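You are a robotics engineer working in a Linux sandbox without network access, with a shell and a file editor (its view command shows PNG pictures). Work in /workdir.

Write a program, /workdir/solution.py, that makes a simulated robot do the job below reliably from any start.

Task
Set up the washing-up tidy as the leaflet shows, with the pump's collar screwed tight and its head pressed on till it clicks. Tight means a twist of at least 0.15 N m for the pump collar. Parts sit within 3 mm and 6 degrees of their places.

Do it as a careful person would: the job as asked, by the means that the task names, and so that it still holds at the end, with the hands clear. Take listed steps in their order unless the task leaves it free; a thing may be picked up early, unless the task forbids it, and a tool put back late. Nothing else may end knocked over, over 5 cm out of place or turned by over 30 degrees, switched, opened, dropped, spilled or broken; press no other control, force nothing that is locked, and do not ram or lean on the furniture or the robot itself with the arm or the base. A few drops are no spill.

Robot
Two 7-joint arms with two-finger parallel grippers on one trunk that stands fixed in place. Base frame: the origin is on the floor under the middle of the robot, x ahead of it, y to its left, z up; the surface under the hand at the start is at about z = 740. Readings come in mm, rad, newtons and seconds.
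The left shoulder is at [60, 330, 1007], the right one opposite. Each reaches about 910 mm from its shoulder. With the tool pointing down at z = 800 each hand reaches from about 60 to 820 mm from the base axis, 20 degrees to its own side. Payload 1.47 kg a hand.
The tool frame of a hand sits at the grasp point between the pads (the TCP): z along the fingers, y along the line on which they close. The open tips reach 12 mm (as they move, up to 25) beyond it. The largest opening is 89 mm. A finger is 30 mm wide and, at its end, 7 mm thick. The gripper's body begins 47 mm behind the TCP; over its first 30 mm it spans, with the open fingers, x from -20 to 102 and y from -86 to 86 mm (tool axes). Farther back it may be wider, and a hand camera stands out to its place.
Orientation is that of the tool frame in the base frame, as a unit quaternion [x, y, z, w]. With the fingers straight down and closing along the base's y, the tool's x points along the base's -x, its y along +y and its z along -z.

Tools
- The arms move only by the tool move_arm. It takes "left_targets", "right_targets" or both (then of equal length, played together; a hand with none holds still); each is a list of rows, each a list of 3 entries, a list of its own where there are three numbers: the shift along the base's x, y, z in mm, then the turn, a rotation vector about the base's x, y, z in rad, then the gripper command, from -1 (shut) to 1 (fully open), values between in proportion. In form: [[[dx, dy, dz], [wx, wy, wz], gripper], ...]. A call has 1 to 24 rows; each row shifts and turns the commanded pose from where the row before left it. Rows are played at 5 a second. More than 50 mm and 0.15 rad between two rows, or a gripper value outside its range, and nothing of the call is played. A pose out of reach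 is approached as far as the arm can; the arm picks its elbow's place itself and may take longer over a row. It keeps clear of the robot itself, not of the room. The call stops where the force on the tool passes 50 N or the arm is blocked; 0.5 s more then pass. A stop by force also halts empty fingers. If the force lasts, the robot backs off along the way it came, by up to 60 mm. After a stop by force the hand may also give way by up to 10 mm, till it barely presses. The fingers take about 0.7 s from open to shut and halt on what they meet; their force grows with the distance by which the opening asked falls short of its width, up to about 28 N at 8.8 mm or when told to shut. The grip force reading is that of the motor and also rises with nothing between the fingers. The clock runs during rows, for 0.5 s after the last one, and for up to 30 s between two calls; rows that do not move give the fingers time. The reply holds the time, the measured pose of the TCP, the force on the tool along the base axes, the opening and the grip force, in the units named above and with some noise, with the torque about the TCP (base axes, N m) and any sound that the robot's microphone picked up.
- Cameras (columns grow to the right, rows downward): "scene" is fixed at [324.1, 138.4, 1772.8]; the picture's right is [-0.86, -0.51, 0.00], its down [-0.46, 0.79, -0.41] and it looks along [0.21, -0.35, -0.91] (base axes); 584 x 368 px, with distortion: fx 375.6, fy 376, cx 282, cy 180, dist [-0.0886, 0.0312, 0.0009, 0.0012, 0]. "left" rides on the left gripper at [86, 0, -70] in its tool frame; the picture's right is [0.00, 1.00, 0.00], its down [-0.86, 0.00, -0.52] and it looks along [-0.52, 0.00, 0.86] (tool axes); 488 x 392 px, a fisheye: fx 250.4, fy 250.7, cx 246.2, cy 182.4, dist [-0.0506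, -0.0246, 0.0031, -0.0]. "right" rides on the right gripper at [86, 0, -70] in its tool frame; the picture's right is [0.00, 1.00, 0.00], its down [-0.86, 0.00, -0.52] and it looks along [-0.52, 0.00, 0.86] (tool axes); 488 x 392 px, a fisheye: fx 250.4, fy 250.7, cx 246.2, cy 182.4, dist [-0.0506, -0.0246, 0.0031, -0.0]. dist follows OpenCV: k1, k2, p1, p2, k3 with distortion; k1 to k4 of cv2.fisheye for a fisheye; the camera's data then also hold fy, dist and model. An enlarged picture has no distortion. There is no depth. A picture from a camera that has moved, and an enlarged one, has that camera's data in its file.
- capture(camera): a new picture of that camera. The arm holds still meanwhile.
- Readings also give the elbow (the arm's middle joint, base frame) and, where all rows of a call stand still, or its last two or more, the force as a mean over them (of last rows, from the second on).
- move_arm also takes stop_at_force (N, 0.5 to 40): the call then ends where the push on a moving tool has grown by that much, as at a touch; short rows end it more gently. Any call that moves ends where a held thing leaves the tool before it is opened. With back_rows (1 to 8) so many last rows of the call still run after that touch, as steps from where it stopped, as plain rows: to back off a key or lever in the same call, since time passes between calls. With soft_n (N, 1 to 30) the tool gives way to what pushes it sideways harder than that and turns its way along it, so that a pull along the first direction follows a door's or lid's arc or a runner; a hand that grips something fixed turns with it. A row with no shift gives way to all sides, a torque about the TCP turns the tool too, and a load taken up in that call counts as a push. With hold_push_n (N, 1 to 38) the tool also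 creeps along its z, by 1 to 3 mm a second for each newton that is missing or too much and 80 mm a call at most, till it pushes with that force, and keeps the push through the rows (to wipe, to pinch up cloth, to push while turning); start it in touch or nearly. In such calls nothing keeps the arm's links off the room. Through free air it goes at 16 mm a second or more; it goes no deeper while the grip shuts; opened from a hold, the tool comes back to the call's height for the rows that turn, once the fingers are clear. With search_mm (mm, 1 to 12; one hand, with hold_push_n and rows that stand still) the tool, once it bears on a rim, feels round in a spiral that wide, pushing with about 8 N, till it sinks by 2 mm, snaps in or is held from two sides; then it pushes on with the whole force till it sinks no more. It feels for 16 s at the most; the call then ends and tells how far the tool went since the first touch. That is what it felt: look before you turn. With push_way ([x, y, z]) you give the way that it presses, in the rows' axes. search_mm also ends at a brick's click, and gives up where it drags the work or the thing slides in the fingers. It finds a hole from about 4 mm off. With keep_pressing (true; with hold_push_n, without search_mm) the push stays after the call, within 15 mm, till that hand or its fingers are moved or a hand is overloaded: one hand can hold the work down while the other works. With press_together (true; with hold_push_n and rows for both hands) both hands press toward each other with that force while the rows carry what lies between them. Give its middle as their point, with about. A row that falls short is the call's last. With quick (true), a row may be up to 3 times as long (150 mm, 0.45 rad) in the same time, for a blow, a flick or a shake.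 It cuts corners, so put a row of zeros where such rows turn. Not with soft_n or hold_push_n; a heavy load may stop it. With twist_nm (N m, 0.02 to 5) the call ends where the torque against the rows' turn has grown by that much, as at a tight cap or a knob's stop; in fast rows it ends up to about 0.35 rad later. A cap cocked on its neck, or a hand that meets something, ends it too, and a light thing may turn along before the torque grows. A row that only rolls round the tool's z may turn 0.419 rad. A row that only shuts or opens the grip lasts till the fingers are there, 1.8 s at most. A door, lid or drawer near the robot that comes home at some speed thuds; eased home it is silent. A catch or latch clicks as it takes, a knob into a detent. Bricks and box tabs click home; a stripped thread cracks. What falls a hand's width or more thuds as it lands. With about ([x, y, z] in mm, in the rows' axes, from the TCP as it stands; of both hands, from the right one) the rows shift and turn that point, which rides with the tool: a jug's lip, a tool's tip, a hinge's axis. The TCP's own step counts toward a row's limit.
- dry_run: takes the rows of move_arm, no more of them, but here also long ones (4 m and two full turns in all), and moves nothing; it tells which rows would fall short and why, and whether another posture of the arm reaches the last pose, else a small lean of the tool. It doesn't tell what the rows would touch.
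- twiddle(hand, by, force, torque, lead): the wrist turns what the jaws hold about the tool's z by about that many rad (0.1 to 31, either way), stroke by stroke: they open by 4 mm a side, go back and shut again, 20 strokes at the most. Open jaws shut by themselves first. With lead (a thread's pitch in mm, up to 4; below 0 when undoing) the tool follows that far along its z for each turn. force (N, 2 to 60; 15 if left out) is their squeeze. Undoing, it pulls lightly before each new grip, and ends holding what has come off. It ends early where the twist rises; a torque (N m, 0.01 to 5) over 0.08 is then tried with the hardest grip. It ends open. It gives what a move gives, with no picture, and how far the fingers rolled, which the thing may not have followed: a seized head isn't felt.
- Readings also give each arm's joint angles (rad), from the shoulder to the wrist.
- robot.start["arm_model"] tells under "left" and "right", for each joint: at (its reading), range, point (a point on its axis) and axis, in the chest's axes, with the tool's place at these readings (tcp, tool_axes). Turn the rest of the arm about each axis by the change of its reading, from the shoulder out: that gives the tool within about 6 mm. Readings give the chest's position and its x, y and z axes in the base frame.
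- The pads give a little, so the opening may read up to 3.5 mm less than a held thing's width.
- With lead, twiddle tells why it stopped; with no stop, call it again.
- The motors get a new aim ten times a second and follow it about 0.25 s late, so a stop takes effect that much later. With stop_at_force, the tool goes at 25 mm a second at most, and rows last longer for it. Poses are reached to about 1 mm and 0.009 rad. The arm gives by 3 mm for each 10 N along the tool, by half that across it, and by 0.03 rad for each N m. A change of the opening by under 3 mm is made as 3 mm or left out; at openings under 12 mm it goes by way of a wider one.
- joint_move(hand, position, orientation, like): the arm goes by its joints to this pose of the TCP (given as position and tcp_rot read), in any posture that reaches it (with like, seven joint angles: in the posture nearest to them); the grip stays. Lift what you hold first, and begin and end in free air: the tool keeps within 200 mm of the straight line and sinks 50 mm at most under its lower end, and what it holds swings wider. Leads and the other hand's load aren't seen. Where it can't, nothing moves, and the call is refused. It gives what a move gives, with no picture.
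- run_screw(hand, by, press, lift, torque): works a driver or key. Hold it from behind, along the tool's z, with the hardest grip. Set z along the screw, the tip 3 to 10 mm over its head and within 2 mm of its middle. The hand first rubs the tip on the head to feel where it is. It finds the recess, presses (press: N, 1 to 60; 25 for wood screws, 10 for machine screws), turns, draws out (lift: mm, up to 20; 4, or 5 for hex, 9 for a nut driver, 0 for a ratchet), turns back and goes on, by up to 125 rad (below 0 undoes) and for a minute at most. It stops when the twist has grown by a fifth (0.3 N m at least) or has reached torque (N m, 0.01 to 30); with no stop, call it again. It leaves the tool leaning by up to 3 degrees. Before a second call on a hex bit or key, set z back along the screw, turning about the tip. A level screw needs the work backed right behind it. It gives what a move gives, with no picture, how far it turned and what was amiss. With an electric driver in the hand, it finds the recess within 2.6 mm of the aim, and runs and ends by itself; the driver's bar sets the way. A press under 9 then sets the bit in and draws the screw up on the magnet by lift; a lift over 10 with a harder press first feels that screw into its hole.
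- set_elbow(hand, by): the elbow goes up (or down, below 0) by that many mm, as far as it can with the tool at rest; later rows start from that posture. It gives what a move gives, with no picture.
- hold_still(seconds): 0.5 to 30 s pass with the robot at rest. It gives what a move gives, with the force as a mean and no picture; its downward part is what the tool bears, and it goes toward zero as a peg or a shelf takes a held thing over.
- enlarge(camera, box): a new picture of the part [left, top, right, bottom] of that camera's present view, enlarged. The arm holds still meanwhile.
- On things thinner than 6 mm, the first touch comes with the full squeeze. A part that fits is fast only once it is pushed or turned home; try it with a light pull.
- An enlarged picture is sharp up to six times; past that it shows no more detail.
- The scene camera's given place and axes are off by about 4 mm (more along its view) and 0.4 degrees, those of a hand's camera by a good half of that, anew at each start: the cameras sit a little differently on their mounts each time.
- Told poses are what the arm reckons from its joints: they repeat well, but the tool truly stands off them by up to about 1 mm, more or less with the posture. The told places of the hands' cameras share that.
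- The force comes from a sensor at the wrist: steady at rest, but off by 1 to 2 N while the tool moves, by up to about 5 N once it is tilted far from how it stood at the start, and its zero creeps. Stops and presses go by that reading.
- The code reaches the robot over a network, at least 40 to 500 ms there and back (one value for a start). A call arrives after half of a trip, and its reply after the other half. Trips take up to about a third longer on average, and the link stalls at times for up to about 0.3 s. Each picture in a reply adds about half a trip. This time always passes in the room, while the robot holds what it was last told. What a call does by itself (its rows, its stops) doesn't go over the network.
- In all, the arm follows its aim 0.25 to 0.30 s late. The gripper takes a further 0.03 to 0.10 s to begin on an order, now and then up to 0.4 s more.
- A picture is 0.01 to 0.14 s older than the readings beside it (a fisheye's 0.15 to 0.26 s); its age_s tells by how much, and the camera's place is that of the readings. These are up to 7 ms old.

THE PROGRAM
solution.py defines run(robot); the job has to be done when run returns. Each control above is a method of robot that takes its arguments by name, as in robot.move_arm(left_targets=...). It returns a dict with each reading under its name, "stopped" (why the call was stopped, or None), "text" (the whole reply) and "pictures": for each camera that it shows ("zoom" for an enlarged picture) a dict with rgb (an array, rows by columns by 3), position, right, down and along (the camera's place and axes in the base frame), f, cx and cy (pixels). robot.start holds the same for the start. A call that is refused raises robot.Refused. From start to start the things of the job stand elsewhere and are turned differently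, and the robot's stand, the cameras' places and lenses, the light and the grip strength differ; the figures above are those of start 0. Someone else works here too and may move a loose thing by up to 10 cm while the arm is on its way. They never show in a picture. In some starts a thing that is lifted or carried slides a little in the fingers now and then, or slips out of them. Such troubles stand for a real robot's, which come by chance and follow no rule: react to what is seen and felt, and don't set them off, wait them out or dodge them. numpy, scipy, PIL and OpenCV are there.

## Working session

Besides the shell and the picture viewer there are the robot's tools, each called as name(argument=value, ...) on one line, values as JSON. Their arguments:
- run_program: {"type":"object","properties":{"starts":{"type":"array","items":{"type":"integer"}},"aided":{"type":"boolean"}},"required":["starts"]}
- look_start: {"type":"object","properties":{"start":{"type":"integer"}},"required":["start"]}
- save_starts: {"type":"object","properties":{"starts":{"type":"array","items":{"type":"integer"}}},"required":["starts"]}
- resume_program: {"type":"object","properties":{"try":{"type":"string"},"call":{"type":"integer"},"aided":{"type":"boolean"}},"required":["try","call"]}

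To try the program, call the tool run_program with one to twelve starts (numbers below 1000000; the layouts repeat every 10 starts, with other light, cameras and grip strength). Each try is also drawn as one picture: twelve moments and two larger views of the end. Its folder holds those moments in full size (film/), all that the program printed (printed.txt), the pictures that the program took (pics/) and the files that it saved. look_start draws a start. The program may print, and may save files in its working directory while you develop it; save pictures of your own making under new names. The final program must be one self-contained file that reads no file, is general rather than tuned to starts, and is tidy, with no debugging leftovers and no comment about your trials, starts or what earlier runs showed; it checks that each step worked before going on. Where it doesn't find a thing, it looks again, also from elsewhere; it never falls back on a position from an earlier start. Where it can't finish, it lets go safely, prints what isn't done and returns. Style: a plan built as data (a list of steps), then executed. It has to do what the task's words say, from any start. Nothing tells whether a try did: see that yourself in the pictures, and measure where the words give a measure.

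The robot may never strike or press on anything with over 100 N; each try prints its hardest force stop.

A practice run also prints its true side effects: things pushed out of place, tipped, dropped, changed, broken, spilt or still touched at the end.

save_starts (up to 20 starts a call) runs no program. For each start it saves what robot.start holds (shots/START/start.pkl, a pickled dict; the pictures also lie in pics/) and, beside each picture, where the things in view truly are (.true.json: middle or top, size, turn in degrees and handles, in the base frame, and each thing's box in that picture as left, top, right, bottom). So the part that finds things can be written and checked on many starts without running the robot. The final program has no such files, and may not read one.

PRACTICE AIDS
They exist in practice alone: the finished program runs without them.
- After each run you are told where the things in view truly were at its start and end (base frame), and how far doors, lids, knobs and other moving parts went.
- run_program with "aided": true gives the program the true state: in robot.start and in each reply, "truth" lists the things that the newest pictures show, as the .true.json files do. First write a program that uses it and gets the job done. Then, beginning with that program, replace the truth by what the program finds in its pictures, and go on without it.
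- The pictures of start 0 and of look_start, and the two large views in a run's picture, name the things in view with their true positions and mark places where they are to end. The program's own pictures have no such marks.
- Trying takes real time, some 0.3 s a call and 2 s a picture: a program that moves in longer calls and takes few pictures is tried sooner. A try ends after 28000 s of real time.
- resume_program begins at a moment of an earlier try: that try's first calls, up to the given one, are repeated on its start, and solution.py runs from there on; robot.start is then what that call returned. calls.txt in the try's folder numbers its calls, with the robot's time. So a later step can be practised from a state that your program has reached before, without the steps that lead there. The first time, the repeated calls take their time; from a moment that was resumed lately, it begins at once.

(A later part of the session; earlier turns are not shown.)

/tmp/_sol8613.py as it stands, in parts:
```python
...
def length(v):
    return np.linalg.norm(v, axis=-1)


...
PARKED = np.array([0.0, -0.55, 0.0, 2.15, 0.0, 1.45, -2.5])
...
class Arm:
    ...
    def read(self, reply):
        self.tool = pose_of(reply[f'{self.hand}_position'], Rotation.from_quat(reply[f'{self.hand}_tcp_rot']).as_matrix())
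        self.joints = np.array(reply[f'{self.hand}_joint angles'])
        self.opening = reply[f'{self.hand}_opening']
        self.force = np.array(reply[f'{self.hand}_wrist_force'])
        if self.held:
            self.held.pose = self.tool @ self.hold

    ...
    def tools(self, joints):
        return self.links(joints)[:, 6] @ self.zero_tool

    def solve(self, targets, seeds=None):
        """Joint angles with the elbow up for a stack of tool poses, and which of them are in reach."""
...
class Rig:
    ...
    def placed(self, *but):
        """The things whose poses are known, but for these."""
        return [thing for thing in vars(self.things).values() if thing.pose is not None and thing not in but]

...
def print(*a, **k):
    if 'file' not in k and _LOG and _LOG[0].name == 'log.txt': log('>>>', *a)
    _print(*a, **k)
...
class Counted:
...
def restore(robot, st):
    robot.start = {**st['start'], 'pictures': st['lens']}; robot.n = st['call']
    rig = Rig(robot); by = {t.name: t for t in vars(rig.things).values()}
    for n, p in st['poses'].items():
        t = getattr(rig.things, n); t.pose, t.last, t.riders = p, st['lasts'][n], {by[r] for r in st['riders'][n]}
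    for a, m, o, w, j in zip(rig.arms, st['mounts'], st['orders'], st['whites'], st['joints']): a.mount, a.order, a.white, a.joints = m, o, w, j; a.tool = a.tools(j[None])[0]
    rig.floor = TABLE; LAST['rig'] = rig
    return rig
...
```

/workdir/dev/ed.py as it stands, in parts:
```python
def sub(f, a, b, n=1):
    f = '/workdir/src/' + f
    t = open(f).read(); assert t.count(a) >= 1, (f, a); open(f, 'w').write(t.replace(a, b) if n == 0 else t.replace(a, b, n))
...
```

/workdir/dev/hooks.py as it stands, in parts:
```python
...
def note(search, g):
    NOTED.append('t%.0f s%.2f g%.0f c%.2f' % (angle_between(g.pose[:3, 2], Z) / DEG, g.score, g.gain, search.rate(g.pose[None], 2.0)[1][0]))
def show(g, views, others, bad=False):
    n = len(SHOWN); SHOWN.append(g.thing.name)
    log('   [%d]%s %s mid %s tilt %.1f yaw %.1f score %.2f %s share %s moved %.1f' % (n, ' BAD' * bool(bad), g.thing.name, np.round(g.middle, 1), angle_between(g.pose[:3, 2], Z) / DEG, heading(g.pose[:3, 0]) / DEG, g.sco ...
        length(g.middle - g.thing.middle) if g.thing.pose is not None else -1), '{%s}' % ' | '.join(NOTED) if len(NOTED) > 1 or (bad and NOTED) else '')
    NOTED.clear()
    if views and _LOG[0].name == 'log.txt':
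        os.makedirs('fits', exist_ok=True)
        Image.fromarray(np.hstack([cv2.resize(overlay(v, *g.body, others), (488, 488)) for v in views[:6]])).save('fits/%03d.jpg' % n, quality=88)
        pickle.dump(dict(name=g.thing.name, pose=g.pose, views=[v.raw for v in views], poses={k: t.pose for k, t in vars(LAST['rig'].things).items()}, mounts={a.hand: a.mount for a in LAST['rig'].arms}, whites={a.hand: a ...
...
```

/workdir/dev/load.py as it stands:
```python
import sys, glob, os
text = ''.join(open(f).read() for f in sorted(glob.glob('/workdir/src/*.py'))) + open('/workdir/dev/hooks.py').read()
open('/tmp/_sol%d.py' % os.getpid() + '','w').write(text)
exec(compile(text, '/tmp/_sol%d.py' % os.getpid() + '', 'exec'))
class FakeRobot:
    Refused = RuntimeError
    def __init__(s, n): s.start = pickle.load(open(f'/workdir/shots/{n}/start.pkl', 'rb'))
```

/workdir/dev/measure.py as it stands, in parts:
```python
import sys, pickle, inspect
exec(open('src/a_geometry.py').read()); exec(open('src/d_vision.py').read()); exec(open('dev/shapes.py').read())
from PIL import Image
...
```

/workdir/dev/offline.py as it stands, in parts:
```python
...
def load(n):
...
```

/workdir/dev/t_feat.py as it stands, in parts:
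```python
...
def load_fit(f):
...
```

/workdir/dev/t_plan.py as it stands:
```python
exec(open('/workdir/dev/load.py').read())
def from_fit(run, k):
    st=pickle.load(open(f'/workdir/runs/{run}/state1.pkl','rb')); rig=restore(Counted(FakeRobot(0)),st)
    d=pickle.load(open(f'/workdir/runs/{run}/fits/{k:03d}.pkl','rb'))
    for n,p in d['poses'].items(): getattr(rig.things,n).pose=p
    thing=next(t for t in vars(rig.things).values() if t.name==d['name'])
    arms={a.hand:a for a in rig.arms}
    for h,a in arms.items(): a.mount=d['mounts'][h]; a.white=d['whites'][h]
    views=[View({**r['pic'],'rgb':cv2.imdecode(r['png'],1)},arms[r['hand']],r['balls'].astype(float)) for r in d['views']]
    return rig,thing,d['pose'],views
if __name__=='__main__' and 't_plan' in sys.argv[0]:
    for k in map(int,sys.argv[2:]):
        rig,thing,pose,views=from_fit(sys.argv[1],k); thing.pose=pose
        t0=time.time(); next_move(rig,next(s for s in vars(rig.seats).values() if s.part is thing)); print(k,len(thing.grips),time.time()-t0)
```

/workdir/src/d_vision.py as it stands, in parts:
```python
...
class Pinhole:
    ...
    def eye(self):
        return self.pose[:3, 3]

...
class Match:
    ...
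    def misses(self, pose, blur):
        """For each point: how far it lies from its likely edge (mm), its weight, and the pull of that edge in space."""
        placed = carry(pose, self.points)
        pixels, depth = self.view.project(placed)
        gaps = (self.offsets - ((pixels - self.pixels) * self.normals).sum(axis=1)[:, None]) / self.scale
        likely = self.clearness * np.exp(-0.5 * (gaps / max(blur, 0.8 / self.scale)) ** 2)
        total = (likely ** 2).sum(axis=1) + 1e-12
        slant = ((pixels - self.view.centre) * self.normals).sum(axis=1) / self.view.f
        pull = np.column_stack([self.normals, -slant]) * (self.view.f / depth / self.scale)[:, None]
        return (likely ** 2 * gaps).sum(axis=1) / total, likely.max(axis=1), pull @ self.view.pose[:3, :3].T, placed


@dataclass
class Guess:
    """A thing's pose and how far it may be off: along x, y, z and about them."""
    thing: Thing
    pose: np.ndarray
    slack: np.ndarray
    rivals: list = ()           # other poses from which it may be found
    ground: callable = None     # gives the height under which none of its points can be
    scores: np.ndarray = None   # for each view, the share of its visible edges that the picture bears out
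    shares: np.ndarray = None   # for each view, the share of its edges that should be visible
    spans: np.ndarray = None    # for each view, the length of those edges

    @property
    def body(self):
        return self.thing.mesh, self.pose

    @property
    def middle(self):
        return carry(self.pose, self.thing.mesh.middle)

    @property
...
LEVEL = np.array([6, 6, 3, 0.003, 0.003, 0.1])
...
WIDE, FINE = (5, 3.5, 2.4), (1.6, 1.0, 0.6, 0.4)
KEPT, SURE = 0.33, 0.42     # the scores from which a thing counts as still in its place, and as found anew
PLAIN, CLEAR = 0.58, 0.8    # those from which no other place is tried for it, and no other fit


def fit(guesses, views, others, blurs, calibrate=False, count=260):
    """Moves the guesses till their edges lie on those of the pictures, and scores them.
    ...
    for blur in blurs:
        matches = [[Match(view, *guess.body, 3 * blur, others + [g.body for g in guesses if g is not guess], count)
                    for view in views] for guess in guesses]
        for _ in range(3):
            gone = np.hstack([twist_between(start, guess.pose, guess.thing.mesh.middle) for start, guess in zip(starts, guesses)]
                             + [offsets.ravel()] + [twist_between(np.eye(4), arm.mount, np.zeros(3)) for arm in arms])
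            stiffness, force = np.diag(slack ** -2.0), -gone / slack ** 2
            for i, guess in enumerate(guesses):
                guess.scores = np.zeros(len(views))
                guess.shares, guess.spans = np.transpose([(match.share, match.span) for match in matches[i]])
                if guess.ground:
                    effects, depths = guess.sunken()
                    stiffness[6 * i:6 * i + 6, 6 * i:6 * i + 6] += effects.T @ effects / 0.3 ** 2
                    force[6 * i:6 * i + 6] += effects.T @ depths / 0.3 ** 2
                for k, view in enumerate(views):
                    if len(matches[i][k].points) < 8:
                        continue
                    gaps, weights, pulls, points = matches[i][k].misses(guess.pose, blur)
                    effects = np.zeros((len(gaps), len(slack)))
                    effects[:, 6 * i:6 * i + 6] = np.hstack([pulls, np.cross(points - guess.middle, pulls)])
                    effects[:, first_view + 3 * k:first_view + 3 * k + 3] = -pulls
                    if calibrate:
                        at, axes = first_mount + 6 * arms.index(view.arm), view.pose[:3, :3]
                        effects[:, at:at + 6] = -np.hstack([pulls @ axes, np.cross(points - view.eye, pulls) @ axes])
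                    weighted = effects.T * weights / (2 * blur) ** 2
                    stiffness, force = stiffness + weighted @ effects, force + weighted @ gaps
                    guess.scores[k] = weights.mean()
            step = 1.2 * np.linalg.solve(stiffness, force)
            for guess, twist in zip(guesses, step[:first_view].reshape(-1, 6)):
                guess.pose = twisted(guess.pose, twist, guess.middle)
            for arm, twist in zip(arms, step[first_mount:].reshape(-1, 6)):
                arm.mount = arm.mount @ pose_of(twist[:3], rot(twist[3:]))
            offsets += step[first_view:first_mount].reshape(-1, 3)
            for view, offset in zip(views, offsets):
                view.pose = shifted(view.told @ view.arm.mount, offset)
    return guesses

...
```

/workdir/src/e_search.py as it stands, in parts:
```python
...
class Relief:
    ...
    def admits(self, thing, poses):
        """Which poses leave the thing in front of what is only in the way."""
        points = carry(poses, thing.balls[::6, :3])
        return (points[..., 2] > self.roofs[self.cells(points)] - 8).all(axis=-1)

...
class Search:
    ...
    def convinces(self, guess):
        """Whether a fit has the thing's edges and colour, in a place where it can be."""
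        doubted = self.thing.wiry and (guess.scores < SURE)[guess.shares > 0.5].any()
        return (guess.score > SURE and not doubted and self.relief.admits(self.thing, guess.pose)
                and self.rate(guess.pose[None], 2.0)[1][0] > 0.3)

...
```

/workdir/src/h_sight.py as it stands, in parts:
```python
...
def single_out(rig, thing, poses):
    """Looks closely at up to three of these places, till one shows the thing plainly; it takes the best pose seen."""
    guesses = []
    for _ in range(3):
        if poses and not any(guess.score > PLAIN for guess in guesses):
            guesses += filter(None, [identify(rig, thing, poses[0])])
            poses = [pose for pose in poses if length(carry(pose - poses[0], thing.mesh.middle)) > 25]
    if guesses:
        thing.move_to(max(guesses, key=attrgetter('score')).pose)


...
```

```bash
cd /workdir && cat > /tmp/reach.py <<'E'
exec(open('/workdir/dev/load.py').read())
from scipy.optimize import minimize
st=pickle.load(open('/workdir/runs/036_start105/state7.pkl','rb')); rig=restore(Counted(FakeRobot(0)),st)
print({n:np.round(t.middle) for n,t in vars(rig.things).items()})
print(np.round(rig.things.leaflet.pose,2))
print(st['start']['arm_model']['left']['range'])
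for arm in rig.arms:
    print(arm.pivots.round())
    f=lambda q:-length(arm.tools(q[None])[0,:3,3]-arm.pivots[0])
    r=minimize(f,PARKED); print(arm.hand,-r.fun,r.x.round(2), length(np.array([936,-46,751])-arm.pivots[0]))
    for el in (0.3,0.4,0.5,0.58,0.7,0.8):
        g=lambda q:f(np.array([0,0,0,el,0,q[0],0]))
        r=minimize(g,[0.]); print(el,-r.fun,r.x)
E
python3 /tmp/reach.py; cat dev/t_why.py; grep -n "pump head" runs/036_start105/log.txt | cut -c1-200 | head
```

```text
{'tray': array([610., -90., 763.]), 'board': array([635., -90., 767.]), 'leaflet': array([ 874., -298.,  872.]), 'cradle': array([597., -90., 781.]), 'dish': array([ 597., -172.,  773.]), 'brush': array([ 597., -172.,  802.]), 'flask': array([609.,  -8., 820.]), 'barrel': array([611.,  -7., 844.]), 'collar': array([611.,  -7., 877.]), 'head': array([875., -21., 752.]), 'rail': array([753., -99., 824.])}
[[   0.      1.      0.01  800.5 ]
 [  -1.      0.      0.   -298.36]
 [   0.     -0.01    1.    742.44]
 [   0.      0.      0.      1.  ]]
[[-3.05433, 3.05433], [-2.02458, 2.05949], [-3.05433, 3.05433], [-0.05236, 3.15905], [-3.05433, 3.05433], [-1.65806, 3.10669], [-3.05433, 3.05433]]
[[  60.  330. 1007.]
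 [  60.  330. 1007.]
 [  31.  349. 1298.]
 [  76.  323. 1304.]
 [ 382.  152. 1279.]
 [ 382.  152. 1279.]
 [ 448.  115. 1182.]]
left 907.0978374701059 [-0.01 -0.56 -2.71  0.4  -0.    0.08 -3.14] 987.1975771850334
0.3 906.2440708772252 [0.12]
0.4 907.0457759810539 [0.08]
0.5 906.2368128237674 [0.03]
0.58 904.4312098552014 [-0.01]
0.7 899.799240359341 [-0.06]
0.8 894.1870597408706 [-0.11]
[[  60. -330. 1007.]
 [  60. -330. 1007.]
 [  -5. -462. 1260.]
 [  43. -450. 1279.]
 [ 369. -321. 1291.]
 [ 369. -321. 1291.]
 [ 437. -288. 1194.]]
right 907.0046056677517 [-0.07 -0.52 -0.62  0.4  -0.    0.08 -2.46] 955.6907426568492
0.3 906.2012881635115 [0.12]
0.4 907.0028866562595 [0.08]
0.5 906.1938496970104 [0.03]
0.58 904.3882113279674 [-0.01]
0.7 899.7562276227444 [-0.06]
0.8 894.1440698322367 [-0.11]
exec(open('/workdir/dev/t_plan.py').read())
def why(rig,thing,*but):
    for arm in rig.arms:
        room=rig.room(arm,thing,*but,parked=True); rise=room.rise(thing,thing.pose)
        G=thing.grips; var=(thing.pose@spins(thing.sides))
        tools=(var[None]@G['tool'][:,None]).reshape(-1,4,4); g=np.repeat(G,thing.sides)
        ok=tools[:,2,2]<0.1
        ok&=np.array([ (carry(t,hand_balls(round(w))[:,:3])[:,2]-hand_balls(round(w))[:,3]).min()>TABLE+1 for t,w in zip(tools,g['width'])])
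        tools,g=tools[ok],g[ok]
        j,v=arm.solve(tools); away=withdrawn(tools,g['stand_off']); above=shifted(tools,rise*Z)
        v1=arm.solve(away,j)[1]; v2=arm.solve(above,j)[1]
        cl=lambda T,f: np.array([room.clearance(moved_balls(t[None],hand_balls(f(w))))[0] for t,w in zip(T,g['width'])])
        c0=cl(tools,gap_for); c1=cl(away,gap_for); c2=cl(above,round); c3=room.clearance(arm.limb_balls(j))
        print(arm.hand,'rise',rise,'n',len(tools),'ik',v.sum(),'ik all',(v&v1&v2).sum(),'| hand at',(c0>.8).sum(),'away',((c0>.8)&(c1>.8)).sum(),'above',((c0>.8)&(c1>.8)&(c2>.8)).sum(),'| ik+hand',(v&(c0>.8)).sum(),(v&v1&v2&(c0>.8)).sum(),(v&v1&v2&(c0>.8)&(c1>.8)&(c2>.8)).sum(),'limbs',(v&v1&v2&(c0>.8)&(c1>.8)&(c2>.8)&(c3>.8)).sum())
        score=np.where(v,np.minimum(c0,10),-99)
        for i in np.argsort(-score)[:4]: print('    w %.0f flaw %.1f tilt %.0f az %.0f cam %.0f ik %d%d%d gaps %.1f %.1f %.1f %.1f'%(g['width'][i],g['flaw'][i],angle_between(tools[i,:3,2],-Z)/DEG,heading(tools[i,:3,2])/DEG,heading(tools[i,:3,0])/DEG,v[i],v1[i],v2[i],c0[i],c1[i],c2[i],c3[i]),j[i])
def from_state(run,k): return restore(Counted(FakeRobot(0)),pickle.load(open(f'/workdir/runs/{run}/state{k}.pkl','rb')))
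if 't_why' in sys.argv[0]:
    rig=from_state(sys.argv[1],int(sys.argv[2])); th=rig.things; t=getattr(th,sys.argv[3])
    print({k:np.round(x.middle).tolist() for k,x in vars(th).items() if x.pose is not None}, 'tilt', angle_between(t.pose[:3,2],Z)/DEG)
    why(rig,t); print('without rail'); why(rig,t,th.rail)
25:  seek pump head [([874.0, -23.0, 753.0], 0.58), ([876.0, -23.0, 751.0], 0.37), ([877.0, -21.0, 752.0], 0.37)]
26:   [14] pump head mid [875.1 -21.  751.7] tilt 0.1 yaw -7.1 score 0.77 [0.78 0.79] share [1. 1.] moved -1.0 {t0 s0.77 g220 c0.97 | t0 s0.77 g220 c0.97 | t0 s0.55 g133 c0.90 | t0 s0.52 g115 c0.88 | 
116:STEP 7 press the pump head on till it clicks call 293 t 601.3 cpu 107
117:  move pump head left cost 12.4 w 24 flaw 0.7 seat | tilt 45 az -37 cam -37 -> tilt 45 az -120 cam -120 at [611.  -7. 904.] up [0. 0. 1.]
118:   [56] pump head mid [934.5 -45.8 753.1] tilt 0.0 yaw -18.2 score 0.71 [0.76 0.7 ] share [0.78 1.  ] moved 64.4 {t6 s0.10 g-47 c0.48 | t0 s0.50 g104 c0.90 | t0 s0.45 g94 c0.89 | t0 s0.44 g93 c0.8
120:>>> press the pump head on till it clicks: there is no way to move the pump head
121:  seek pump head [([935.0, -46.0, 750.0], 0.51), ([922.0, -42.0, 770.0], 0.38), ([932.0, -45.0, 751.0], 0.36)]
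122:   [57] pump head mid [935.1 -45.5 751.3] tilt 0.0 yaw -18.3 score 0.80 [0.81 0.81] share [1. 1.] moved -1.0 {t0 s0.80 g213 c0.98 | t0 s0.80 g213 c0.98 | t0 s0.80 g213 c0.98 | t0 s0.55 g122 c0.92 
123:>>> press the pump head on till it clicks: there is no way to move the pump head
124:  seek pump head [([936.0, -46.0, 751.0], 0.5), ([923.0, -41.0, 770.0], 0.4), ([922.0, -44.0, 769.0], 0.34)]
```

```bash
cd /workdir && cat dev/t_cover.py; cat dev/t_seq.py; sed -n 60,140p dev/sim.py; grep -H "changed\|not where it was" runs/0[23]*/log.txt | grep -v "020_\|021_" | cut -c1-150 | head -50
```

```text
exec(open('/workdir/dev/sim.py').read())
ORDER=('cradle','dish','brush','flask','barrel','collar','head','rail')
def scene(k,seed):
    global RNG
    RNG=np.random.default_rng(seed); rig=layout(seed%10)
    for o in ORDER[:ORDER.index(k)]: getattr(rig.things,o).pose=getattr(rig.seats,o).pose
    t=getattr(rig.things,k); seat=getattr(rig.seats,k); TRUTH.clear(); TRUTH.update({x.name:x.pose for x in vars(rig.things).values()})
    s=RNG.random(); t.pose=drop_pose(rig,t,s*t.middle+(1-s)*seat.pose[:3,3],40)
    return rig,t,seat
def chain(rig,t,seat):
    out=[]
    for _ in range(5):
        rooms={arm: rig.room(arm, t, parked=True) for arm in rig.arms}
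        m=plan_move(rooms, seat, rig.things.board)
        if m.kind is None:
            d=plan_drag(rooms,t)
            if d.kind is None: out.append('NONE'); return False,out
            out.append('drag%s t%.0f'%(np.round((d.end-d.start)[:2,3]),angle_between((d.start@d.grip['tool'])[:3,2],-Z)/DEG)); t.pose=d.end; continue
        out.append('w%.0f/f%.1f c%.0f t%.0f>%.0f%s'%(m.grip['width'],m.grip['flaw'],m.cost,angle_between((m.start@m.grip['tool'])[:3,2],-Z)/DEG,angle_between((m.end@m.grip['tool'])[:3,2],-Z)/DEG,'' if m.kind=='seat' else ' up%.0f'%m.end[2,2]))
        if m.kind=='seat': return True,out
        t.pose=m.end
    return False,out
if 't_cover' in sys.argv[0]:
  for k in sys.argv[3:]:
    n=0; t0=time.time(); seeds=range(int(sys.argv[1]),int(sys.argv[2]))
    for seed in seeds:
        rig,t,seat=scene(k,seed); head='%s %d at %s up %s'%(k,seed,np.round(t.middle-rig.things.tray.pose[:3,3]).astype(int),np.round(t.pose[2,:3],1)+0)
        ok,out=chain(rig,t,seat); n+=ok
        if not ok or os.environ.get('V'): _print('  ','ok  ' if ok else 'FAIL',head,' | '.join(out),flush=True)
    _print(k,n,'of',len(seeds),'%.0fs'%(time.time()-t0),flush=True)
exec(open('/workdir/dev/t_why.py').read())
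import json
P=pickle.load(open('/workdir/dev/poses.pkl','rb'))
def layout(n):
    rig=Rig(FakeRobot(n)); th=rig.things; rig.floor=TABLE
    T={}
    for f in glob.glob(f'/workdir/shots/{n}/pics/*.true.json'):
        d=json.load(open(f)); d=d if isinstance(d,list) else d.get('things',d)
        for t in d:
            if t['name'] in NAMES: T[NAMES[t['name']]]=t
    x,y=T['tray']['centre'][:2]; R=rot(-90*DEG*Z)
    th.tray.pose=pose_of((x,y,750),R); th.board.pose=pose_of((x+25,y,740),R)
    th.leaflet.pose=P[n]['poses']['leaflet'] if n in P else shifted(P[0]['poses']['leaflet'],(50,0,0))
    th.rail.pose=rig.seats.rail_holder.pose; th.barrel.pose=rig.seats.barrel_holder.pose
    for k in ('cradle','dish','brush','flask','collar','head'):
        t=getattr(th,k)
        if n in P and T[k]['tilt']>2: t.pose=P[n]['poses'][k]
        else: t.pose=pose_of(T[k]['centre'],rot(T[k]['yaw']*DEG*Z))@pose_of(-t.mesh.middle)
    for a in rig.arms: a.joints=PARKED.copy(); a.tool=a.tools(PARKED[None])[0]
    return rig
if 't_seq' in sys.argv[0]:
  for n in map(int,sys.argv[1:]):
    rig=layout(n); print('== layout',n)
    for k in ('cradle','dish','brush','flask','barrel','collar','head','rail'):
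        seat=getattr(rig.seats,k); t0=time.time()
        m=plan_move({arm: rig.room(arm, seat.part, parked=True) for arm in rig.arms}, seat, rig.things.board)
        if m.cost>3: print(' ',k,describe(m) if m.kind else None,'%.0fs'%(time.time()-t0))
        if m.cost>10:
            m=plan_move({arm: rig.room(arm, seat.part, rig.things.rail, parked=True) for arm in rig.arms}, seat, rig.things.board)
            print('      without rail',describe(m) if m.kind else None)
        seat.part.pose=seat.pose
    if not ok: count('no view'); log('   NO VIEW', arm.hand)
    return ok
Rig.watch = watch
def good(g): g.pose = TRUTH[g.thing.name]; g.scores, g.shares, g.spans = np.ones(2), np.ones(2), np.ones(2); return g
def fit(guesses, *a, **k): return [good(g) for g in guesses]
def refit(g, *a): return good(g)
class Search:
    def __init__(s, thing, views, others): s.thing = thing
    def candidates(s, *a, **k): p = TRUTH[s.thing.name]; MERITS[id(p)] = 1; return [p]
    def best(s, poses):
        return good(Guess(s.thing, None, LOOSE)) if length(carry(poses[0] - TRUTH[s.thing.name], s.thing.mesh.middle)) < 45 else None
def drop_pose(rig, t, near, spread=45):
    """A random resting pose near a point that penetrates nothing."""
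    others = [SimpleNamespace(pose=TRUTH[o.name], skin=o.skin, bears=o.bears) for o in vars(rig.things).values() if o is not t and o.name in TRUTH]
    relief = Relief(others); tree = cKDTree(np.vstack([carry(o.pose, o.skin) for o in others]))
    while True:
        rest = t.rests[RNG.integers(len(t.rests))] if spread or RNG.random() < 0.25 else t.rests[0]
        xy = near[:2] + RNG.normal(size=2) * spread if spread else near[:2] + RNG.uniform((-140, -290), (230, 370))
        p = relief.settle(t, (pose_of((*xy, 0), rot(RNG.uniform(0, 6.3) * Z)) @ rest)[None])[0]
        pts = carry(p, t.skin[::3]); gap = pts[:, 2] - relief.heights[relief.cells(pts)]; low = pts[:, 2].min()
        floor = relief.heights[relief.cells(pts)]
        if low < 751 and gap.min() > -1 and np.median(floor) > low - 2 and relief.admits(t, p) and tree.query(pts[pts[:, 2] > low + 4])[0].min() > 1.5: return p
def simulate(seed, drops=0, fresh=False):
    global RNG
    RNG = np.random.default_rng(seed); rig = layout(seed % 10); TRUTH.clear(); STATS.clear(); OUT.clear(); GRIPW.clear(); DROPS.clear()
    rig.robot = Counted(rig.robot); parts = [getattr(rig.things, k) for k in ('cradle', 'dish', 'brush', 'flask', 'collar', 'head')]
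    for t in vars(rig.things).values():
        if not (fresh and t in parts): TRUTH[t.name] = t.pose
    for t in parts if fresh else ():
        TRUTH[t.name] = t.pose = drop_pose(rig, t, rig.things.tray.middle, 0)
    names = [t.name for t in vars(rig.things).values() if t.pinches]
    for _ in range(drops): k = names[RNG.integers(8)]; DROPS[k] = DROPS.get(k, 0) + 1
    with rig.keeping_above(TALLEST): single_out(rig, rig.things.collar, [rig.things.collar.pose])
    globals()['maybe_resumed'] = lambda r: rig
    t0 = time.process_time(); run(FakeRobot(0)); STATS.pop('lifted', 0); said = [s for s in STATS.pop('say') if 'by the test' not in s]
    os.makedirs('/tmp/sim', exist_ok=True); open(f'/tmp/sim/{seed}.txt', 'w').write('\n'.join(OUT))
    _print(seed, 'OK  ' if 'set up' in said[-1] else 'FAIL', '%.0fs' % (time.process_time() - t0), STATS, list(dict.fromkeys(s[:110] for s in said[:-1])), flush=True)
    return rig
if 'sim.py' in sys.argv[0]:
    drops, fresh = int(sys.argv[1]), int(sys.argv[2])
    for seed in range(int(sys.argv[3]), int(sys.argv[4])): simulate(seed, drops, fresh)
runs/028_start31/log.txt:   changed [ 9.54  0.96 -0.07 -0.05  3.14 -0.  ]
runs/029_start40/log.txt:   ! call 277 t 456 move_arm 6 stopped in row 16 (right hand): the force on the tool changed by as much as was asked; the com
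runs/029_start41/log.txt:   ! call 113 t 214 move_arm 6 stopped in row 5 (right hand): the force on the tool changed by as much as was asked; the comm
runs/029_start41/log.txt:   ! call 114 t 216 move_arm 6 stopped in row 2 (right hand): the force on the tool changed by as much as was asked; the comm
runs/029_start41/log.txt:   ! call 115 t 217 move_arm 6 stopped in row 2 (right hand): the force on the tool changed by as much as was asked; the comm
runs/029_start41/log.txt:   ! call 275 t 499 move_arm 6 stopped in row 16 (left hand): the force on the tool changed by as much as was asked; the comm
runs/029_start41/log.txt:   ! call 345 t 685 move_arm 6 stopped in row 3 (left hand): the force on the tool changed by as much as was asked; the comma
runs/029_start42/log.txt:   ! call 280 t 496 move_arm 6 stopped in row 16 (right hand): the force on the tool changed by as much as was asked; the com
runs/029_start42/log.txt:>>> press the pump head on till it clicks: the pump head is not where it was
runs/029_start42/log.txt:   ! call 314 t 620 move_arm 8 stopped in row 7 (right hand): the force on the tool changed by as much as was asked; the comm
runs/029_start43/log.txt:   ! call 279 t 455 move_arm 6 stopped in row 16 (left hand): the force on the tool changed by as much as was asked; the comm
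runs/029_start44/log.txt:   ! call 295 t 493 move_arm 6 stopped in row 15 (left hand): the force on the tool changed by as much as was asked; the comm
runs/029_start45/log.txt:   ! call 370 t 697 move_arm 6 stopped in row 16 (right hand): the force on the tool changed by as much as was asked; the com
runs/029_start45/log.txt:   ! call 371 t 699 move_arm 6 stopped in row 4 (right hand): the force on the tool changed by as much as was asked; the comm
runs/029_start45/log.txt:   ! call 418 t 847 move_arm 6 stopped in row 3 (left hand): the force on the tool changed by as much as was asked; the comma
runs/029_start46/log.txt:   ! call 144 t 312 move_arm 6 stopped in row 5 (right hand): the force on the tool changed by as much as was asked; the comm
runs/029_start46/log.txt:   ! call 145 t 313 move_arm 6 stopped in row 3 (right hand): the force on the tool changed by as much as was asked; the comm
runs/029_start46/log.txt:   ! call 146 t 315 move_arm 6 stopped in row 2 (right hand): the force on the tool changed by as much as was asked; the comm
runs/029_start46/log.txt:   ! call 275 t 580 move_arm 6 stopped in row 16 (left hand): the force on the tool changed by as much as was asked; the comm
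runs/029_start46/log.txt:   ! call 323 t 732 move_arm 6 stopped in row 3 (left hand): the force on the tool changed by as much as was asked; the comma
runs/029_start47/log.txt:   ! call 294 t 630 move_arm 6 stopped in row 15 (left hand): the force on the tool changed by as much as was asked; the comm
runs/029_start47/log.txt:   ! call 295 t 632 move_arm 6 stopped in row 4 (left hand): the force on the tool changed by as much as was asked; the comma
runs/029_start48/log.txt:   ! call 289 t 571 move_arm 6 stopped in row 16 (left hand): the force on the tool changed by as much as was asked; the comm
runs/029_start48/log.txt:   ! call 360 t 757 move_arm 6 stopped in row 4 (right hand): the force on the tool changed by as much as was asked; the comm
runs/029_start49/log.txt:>>> set the sponge cradle into the middle pocket: the sponge cradle is not where it was
runs/029_start49/log.txt:   ! call 295 t 515 move_arm 6 stopped in row 15 (left hand): the force on the tool changed by as much as was asked; the comm
runs/032_start44/log.txt:   ! call 344 t 630 move_arm 6 stopped in row 4 (left hand): the force on the tool changed by as much as was asked; the comma
runs/033_start40/log.txt:   ! call 119 t 197 move_arm 6 stopped in row 3 (right hand): the force on the tool changed by as much as was asked; the comm
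runs/033_start40/log.txt:   ! call 120 t 198 move_arm 6 stopped in row 3 (right hand): the force on the tool changed by as much as was asked; the comm
runs/033_start40/log.txt:   ! call 121 t 199 move_arm 6 stopped in row 3 (right hand): the force on the tool changed by as much as was asked; the comm
runs/033_start40/log.txt:   ! call 129 t 209 move_arm 6 stopped in row 4 (right hand): the force on the tool changed by as much as was asked; the comm
runs/033_start40/log.txt:   ! call 130 t 210 move_arm 6 stopped in row 3 (right hand): the force on the tool changed by as much as was asked; the comm
runs/033_start40/log.txt:   ! call 131 t 211 move_arm 6 stopped in row 3 (right hand): the force on the tool changed by as much as was asked; the comm
runs/033_start40/log.txt:   ! call 134 t 214 move_arm 6 stopped in row 4 (right hand): the force on the tool changed by as much as was asked; the comm
runs/033_start40/log.txt:   ! call 135 t 215 move_arm 6 stopped in row 3 (right hand): the force on the tool changed by as much as was asked; the comm
runs/033_start40/log.txt:   ! call 136 t 216 move_arm 6 stopped in row 3 (right hand): the force on the tool changed by as much as was asked; the comm
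runs/033_start40/log.txt:   ! call 139 t 219 move_arm 6 stopped in row 3 (right hand): the force on the tool changed by as much as was asked; the comm
runs/033_start40/log.txt:   ! call 140 t 220 move_arm 6 stopped in row 3 (right hand): the force on the tool changed by as much as was asked; the comm
runs/033_start40/log.txt:   ! call 141 t 221 move_arm 6 stopped in row 3 (right hand): the force on the tool changed by as much as was asked; the comm
runs/033_start40/log.txt:   ! call 144 t 224 move_arm 6 stopped in row 4 (right hand): the force on the tool changed by as much as was asked; the comm
runs/033_start40/log.txt:   ! call 145 t 225 move_arm 6 stopped in row 2 (right hand): the force on the tool changed by as much as was asked; the comm
runs/033_start40/log.txt:   ! call 146 t 226 move_arm 6 stopped in row 2 (right hand): the force on the tool changed by as much as was asked; the comm
runs/033_start40/log.txt:   ! call 177 t 271 move_arm 6 stopped in row 4 (right hand): the force on the tool changed by as much as was asked; the comm
runs/033_start40/log.txt:   ! call 178 t 272 move_arm 6 stopped in row 3 (right hand): the force on the tool changed by as much as was asked; the comm
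runs/033_start40/log.txt:   ! call 179 t 273 move_arm 6 stopped in row 2 (right hand): the force on the tool changed by as much as was asked; the comm
runs/033_start40/log.txt:   ! call 187 t 282 move_arm 6 stopped in row 4 (right hand): the force on the tool changed by as much as was asked; the comm
runs/033_start40/log.txt:   ! call 188 t 283 move_arm 6 stopped in row 3 (right hand): the force on the tool changed by as much as was asked; the comm
runs/033_start40/log.txt:   ! call 189 t 284 move_arm 6 stopped in row 2 (right hand): the force on the tool changed by as much as was asked; the comm
runs/033_start40/log.txt:   ! call 192 t 287 move_arm 6 stopped in row 3 (right hand): the force on the tool changed by as much as was asked; the comm
runs/033_start40/log.txt:   ! call 193 t 288 move_arm 6 stopped in row 3 (right hand): the force on the tool changed by as much as was asked; the comm
```

```bash
cd /workdir && cat > /tmp/an2.py <<'E'
import pickle,numpy as np
rows=pickle.load(open('/tmp/rows.pkl','rb'))
for r in rows: r['C']=float((r['w2']*np.minimum(r['sh']/0.6,1)).max()) if len(r['sh']) else 0
true=[r for r in rows if 0<=r['off']<5 and not r['bad']]
for n in sorted({r['name'] for r in true}):
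    a=np.array([(r['score'],r['C']) for r in true if r['name']==n])
    print(n,len(a),'score',np.quantile(a[:,0],[0,.05,.5]).round(2),'C',np.quantile(a[:,1],[0,.05,.25,.5]).round(2))
for r in sorted(rows,key=lambda r:r['C']):
    if 0.11<r['C']<0.36 and r['score']>0.3: print(r['run'],r['k'],'step',r['step'],r['name'],'BAD'*r['bad'],'off %.0f score %.2f C %.2f'%(r['off'],r['score'],r['C']),r['w2'].round(2),r['sh'].round(2),'tilt %.0f'%np.degrees(np.arccos(r['pose'][2,2])))
E
python3 /tmp/an2.py
```

```text
brush dish 58 score [0.51 0.66 0.73] C [0.55 0.61 0.66 0.72]
cloth rail 60 score [0.51 0.56 0.68] C [0.33 0.44 0.57 0.65]
flask 58 score [0.51 0.56 0.65] C [0.42 0.46 0.54 0.58]
palm brush 59 score [0.44 0.5  0.6 ] C [0.33 0.37 0.43 0.49]
pump barrel 57 score [0.34 0.64 0.7 ] C [0.26 0.58 0.63 0.67]
pump collar 59 score [0.48 0.54 0.62] C [0.4  0.46 0.53 0.57]
pump head 60 score [0.46 0.7  0.79] C [0.36 0.6  0.69 0.73]
sponge cradle 67 score [0.53 0.53 0.58] C [0.31 0.38 0.42 0.45]
036_start109 49 step 6 pump collar  off 382 score 0.43 C 0.12 [0.12] [1.] tilt 134
036_start109 66 step 6 pump collar  off 373 score 0.67 C 0.12 [0.12 0.01] [1.   0.13] tilt 56
021_start38 76 step 9 cloth rail  off 212 score 0.44 C 0.12 [0.12 0.07] [0.96 1.  ] tilt 37
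036_start109 50 step 6 pump collar  off 375 score 0.74 C 0.12 [0.12] [1.] tilt 59
021_start38 79 step 9 cloth rail BAD off 213 score 0.40 C 0.15 [0.15 0.11] [0.96 0.91] tilt 36
020_start22 94 step 9 cloth rail  off 14 score 0.71 C 0.16 [0.16 0.03] [0.67 0.91] tilt 5
021_start38 67 step 9 cloth rail BAD off 211 score 0.33 C 0.18 [0.13 0.18] [1. 1.] tilt 142
020_start28 56 step 4 flask  off 69 score 0.63 C 0.23 [0.23 0.23] [1. 1.] tilt 90
029_start46 40 step 5 pump barrel  off 3 score 0.34 C 0.26 [0.12 0.26] [0.82 0.88] tilt 2
029_start44 158 step 7 pump barrel  off 130 score 0.47 C 0.27 [0.35] [0.47] tilt 6
020_start28 132 step 7 pump head  off 325 score 0.45 C 0.29 [0.2  0.29] [0.99 1.  ] tilt 88
020_start28 36 step 3 palm brush  off 54 score 0.56 C 0.30 [0.3  0.29] [1. 1.] tilt 84
020_start22 37 step 3 palm brush  off 218 score 0.58 C 0.30 [0.25 0.3 ] [1. 1.] tilt 107
020_start22 95 step 9 cloth rail  off 13 score 0.62 C 0.31 [0.25 0.31] [0.74 0.91] tilt 4
029_start46 9 step 0 sponge cradle  off 2 score 0.55 C 0.31 [0.26 0.31] [0.95 0.96] tilt 1
020_start22 38 step 3 palm brush  off 218 score 0.55 C 0.32 [0.32 0.31] [1. 1.] tilt 107
036_start102 60 step 9 cloth rail  off 2 score 0.56 C 0.33 [0.33 0.27] [0.78 0.83] tilt 2
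036_start100 14 step 1 sponge cradle  off 2 score 0.53 C 0.33 [0.3  0.33] [0.88 1.  ] tilt 1
020_start28 34 step 3 palm brush  off 3 score 0.47 C 0.33 [0.23 0.33] [1. 1.] tilt 55
033_start40 58 step 9 cloth rail  off 5 score 0.51 C 0.33 [0.33 0.03] [0.76 0.92] tilt 1
036_start109 17 step 1 sponge cradle  off 0 score 0.53 C 0.34 [0.32 0.34] [0.99 1.  ] tilt 14
029_start45 33 step 3 palm brush  off 2 score 0.44 C 0.35 [0.28 0.35] [0.92 1.  ] tilt 0
020_start28 116 step 7 pump head  off 325 score 0.43 C 0.35 [0.17 0.35] [0.96 1.  ] tilt 88
020_start21 19 step 1 sponge cradle  off 92 score 0.59 C 0.35 [0.31 0.35] [0.74 1.  ] tilt 0
```

```bash
cd /workdir && python3 - <<'E'
exec(open('dev/ed.py').read())
sub('d_vision.py', '''        return (likely ** 2 * gaps).sum(axis=1) / total, likely.max(axis=1), pull @ self.view.pose[:3, :3].T, placed
''', '''        return (likely ** 2 * gaps).sum(axis=1) / total, likely.max(axis=1), pull @ self.view.pose[:3, :3].T, placed

    def closure(self, weights):
        """The share of the outline that is borne out in its weakest respect, of its size and its place in the picture."""
        spokes = self.pixels - self.pixels.mean(axis=0)
        effects = np.column_stack([self.normals, (spokes * self.normals).sum(axis=1) / length(spokes).mean()])
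        whole = effects.T @ effects + 0.002 * len(effects) * np.eye(3)
        return np.linalg.eigvals(np.linalg.solve(whole, effects.T * weights @ effects)).real.min()
''')
sub('d_vision.py', '''    spans: np.ndarray = None    # for each view, the length of those edges
''', '''    spans: np.ndarray = None    # for each view, the length of those edges
    closure: float = 0.0        # how well the best view bears it out all round
''')
sub('d_vision.py', '''KEPT, SURE = 0.33, 0.42     # the scores from which a thing counts as still in its place, and as found anew
PLAIN, CLEAR = 0.58, 0.8    # those from which no other place is tried for it, and no other fit
''', '''KEPT, SURE, CLEAR = 0.33, 0.42, 0.8     # the scores from which a thing is still in its place, found anew, and fitted for good
CLOSED, PLAIN = 0.2, 0.37               # the closures from which it is more than stray edges, and not sought elsewhere
''')
sub('d_vision.py', '''                guess.scores = np.zeros(len(views))
''', '''                guess.scores, guess.closure = np.zeros(len(views)), 0.0
''')
sub('d_vision.py', '''                    guess.scores[k] = weights.mean()
''', '''                    guess.scores[k] = weights.mean()
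                    guess.closure = max(guess.closure, matches[i][k].closure(weights) * min(guess.shares[k] / 0.6, 1))
''')
sub('e_search.py', '''        doubted = self.thing.wiry and (guess.scores < SURE)[guess.shares > 0.5].any()
        return (guess.score > SURE and not doubted and self.relief.admits(self.thing, guess.pose)
''', '''        doubted = self.thing.wiry and (guess.scores < SURE)[guess.shares > 0.5].any()
        return (guess.score > SURE and guess.closure > CLOSED and not doubted and self.relief.admits(self.thing, guess.pose)
''')
sub('h_sight.py', "any(guess.score > PLAIN for guess in guesses)", "any(guess.closure > PLAIN for guess in guesses)")
sub('h_sight.py', "key=attrgetter('score')).pose)", "key=attrgetter('closure')).pose)")
E
sed -i "s/score %.2f %s share %s moved/score %.2f C %.2f %s share %s moved/; s/heading(g.pose\[:3, 0\]) \/ DEG, g.score, g.scores/heading(g.pose[:3, 0]) \/ DEG, g.score, g.closure, g.scores/; s/'t%.0f s%.2f g%.0f c%.2f' % (angle_between(g.pose\[:3, 2\], Z) \/ DEG, g.score,/'t%.0f s%.2f C%.2f g%.0f c%.2f' % (angle_between(g.pose[:3, 2], Z) \/ DEG, g.score, g.closure,/" dev/hooks.py
sed -i "s/def good(g): g.pose = TRUTH\[g.thing.name\];/def good(g): g.closure = 1; g.pose = TRUTH[g.thing.name];/" dev/sim.py
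cat > /tmp/fx.py <<'E'
exec(open('/workdir/dev/t_feat.py').read())
import glob
# fixtures in the overview: closure of board, tray, leaflet
for run in sorted(glob.glob('/workdir/runs/036*'))+sorted(glob.glob('/workdir/runs/029*')):
    out=[]
    for k in range(3):
        rig,thing,pose,views=load_fit(f'{run}/fits/{k:03d}.pkl')
        for a in rig.arms: a.mount=np.eye(4)
        g,=fit([Guess(thing,pose,LEVEL)],views,[(t.mesh,t.pose) for t in rig.placed(thing)],FINE,count=180)
        out.append('%s %.2f C %.2f sh %s'%(thing.name,g.score,g.closure,g.shares))
    print(run[-12:],' | '.join(out))
E
OMP_NUM_THREADS=1 python3 /tmp/fx.py
```

```text
036_start100 board 0.66 C 0.63 sh [1.   0.99] | tray 0.78 C 0.77 sh [1.   0.88] | leaflet 0.51 C 0.49 sh [0.35 0.81]
036_start101 board 0.57 C 0.55 sh [1.   0.99] | tray 0.67 C 0.67 sh [1.   0.96] | leaflet 0.56 C 0.51 sh [0.71 0.88]
036_start102 board 0.67 C 0.60 sh [0.97 1.  ] | tray 0.60 C 0.44 sh [1.   0.99] | leaflet 0.56 C 0.57 sh [0.14 0.63]
036_start103 board 0.47 C 0.55 sh [0.82 1.  ] | tray 0.61 C 0.65 sh [1. 1.] | leaflet 0.56 C 0.52 sh [0.33 0.83]
036_start104 board 0.57 C 0.56 sh [1.   0.99] | tray 0.61 C 0.57 sh [0.92 0.89] | leaflet 0.54 C 0.52 sh [0.83 0.84]
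036_start105 board 0.54 C 0.54 sh [0.94 1.  ] | tray 0.61 C 0.61 sh [0.74 0.83] | leaflet 0.49 C 0.47 sh [0.72 0.79]
036_start106 board 0.64 C 0.57 sh [1.   0.93] | tray 0.60 C 0.61 sh [0.92 0.88] | leaflet 0.50 C 0.56 sh [1.   0.88]
036_start107 board 0.60 C 0.54 sh [0.95 1.  ] | tray 0.63 C 0.64 sh [0.96 1.  ] | leaflet 0.56 C 0.51 sh [0.69 0.86]
036_start108 board 0.61 C 0.61 sh [0.84 1.  ] | tray 0.58 C 0.56 sh [0.73 0.83] | leaflet 0.53 C 0.47 sh [0.61 0.87]
036_start109 board 0.61 C 0.54 sh [0.97 0.99] | tray 0.68 C 0.67 sh [1. 1.] | leaflet 0.57 C 0.50 sh [0.38 0.86]
/029_start40 board 0.50 C 0.53 sh [0.91 1.  ] | tray 0.52 C 0.39 sh [0.68 0.78] | leaflet 0.51 C 0.48 sh [0.7  0.79]
/029_start41 board 0.58 C 0.57 sh [1. 1.] | tray 0.56 C 0.55 sh [0.92 0.89] | leaflet 0.52 C 0.49 sh [0.73 0.86]
/029_start42 board 0.61 C 0.58 sh [0.9 1. ] | tray 0.60 C 0.56 sh [0.73 0.83] | leaflet 0.52 C 0.49 sh [0.64 0.82]
/029_start43 board 0.60 C 0.54 sh [0.95 1.  ] | tray 0.65 C 0.61 sh [1. 1.] | leaflet 0.47 C 0.42 sh [0.69 0.86]
/029_start44 board 0.58 C 0.55 sh [1. 1.] | tray 0.63 C 0.60 sh [0.82 0.76] | leaflet 0.53 C 0.48 sh [0.84 0.84]
/029_start45 board 0.56 C 0.56 sh [0.93 1.  ] | tray 0.64 C 0.62 sh [0.78 0.85] | leaflet 0.59 C 0.54 sh [0.72 0.81]
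/029_start46 board 0.61 C 0.56 sh [1.   0.94] | tray 0.65 C 0.66 sh [0.86 0.77] | leaflet 0.56 C 0.48 sh [0.56 0.91]
/029_start47 board 0.58 C 0.53 sh [0.94 1.  ] | tray 0.61 C 0.56 sh [0.78 0.86] | leaflet 0.54 C 0.47 sh [0.71 0.86]
/029_start48 board 0.59 C 0.58 sh [0.85 1.  ] | tray 0.55 C 0.60 sh [0.91 0.98] | leaflet 0.50 C 0.41 sh [0.62 0.84]
/029_start49 board 0.58 C 0.58 sh [0.88 0.99] | tray 0.56 C 0.61 sh [0.83 0.77] | leaflet 0.61 C 0.58 sh [0.33 0.87]
```

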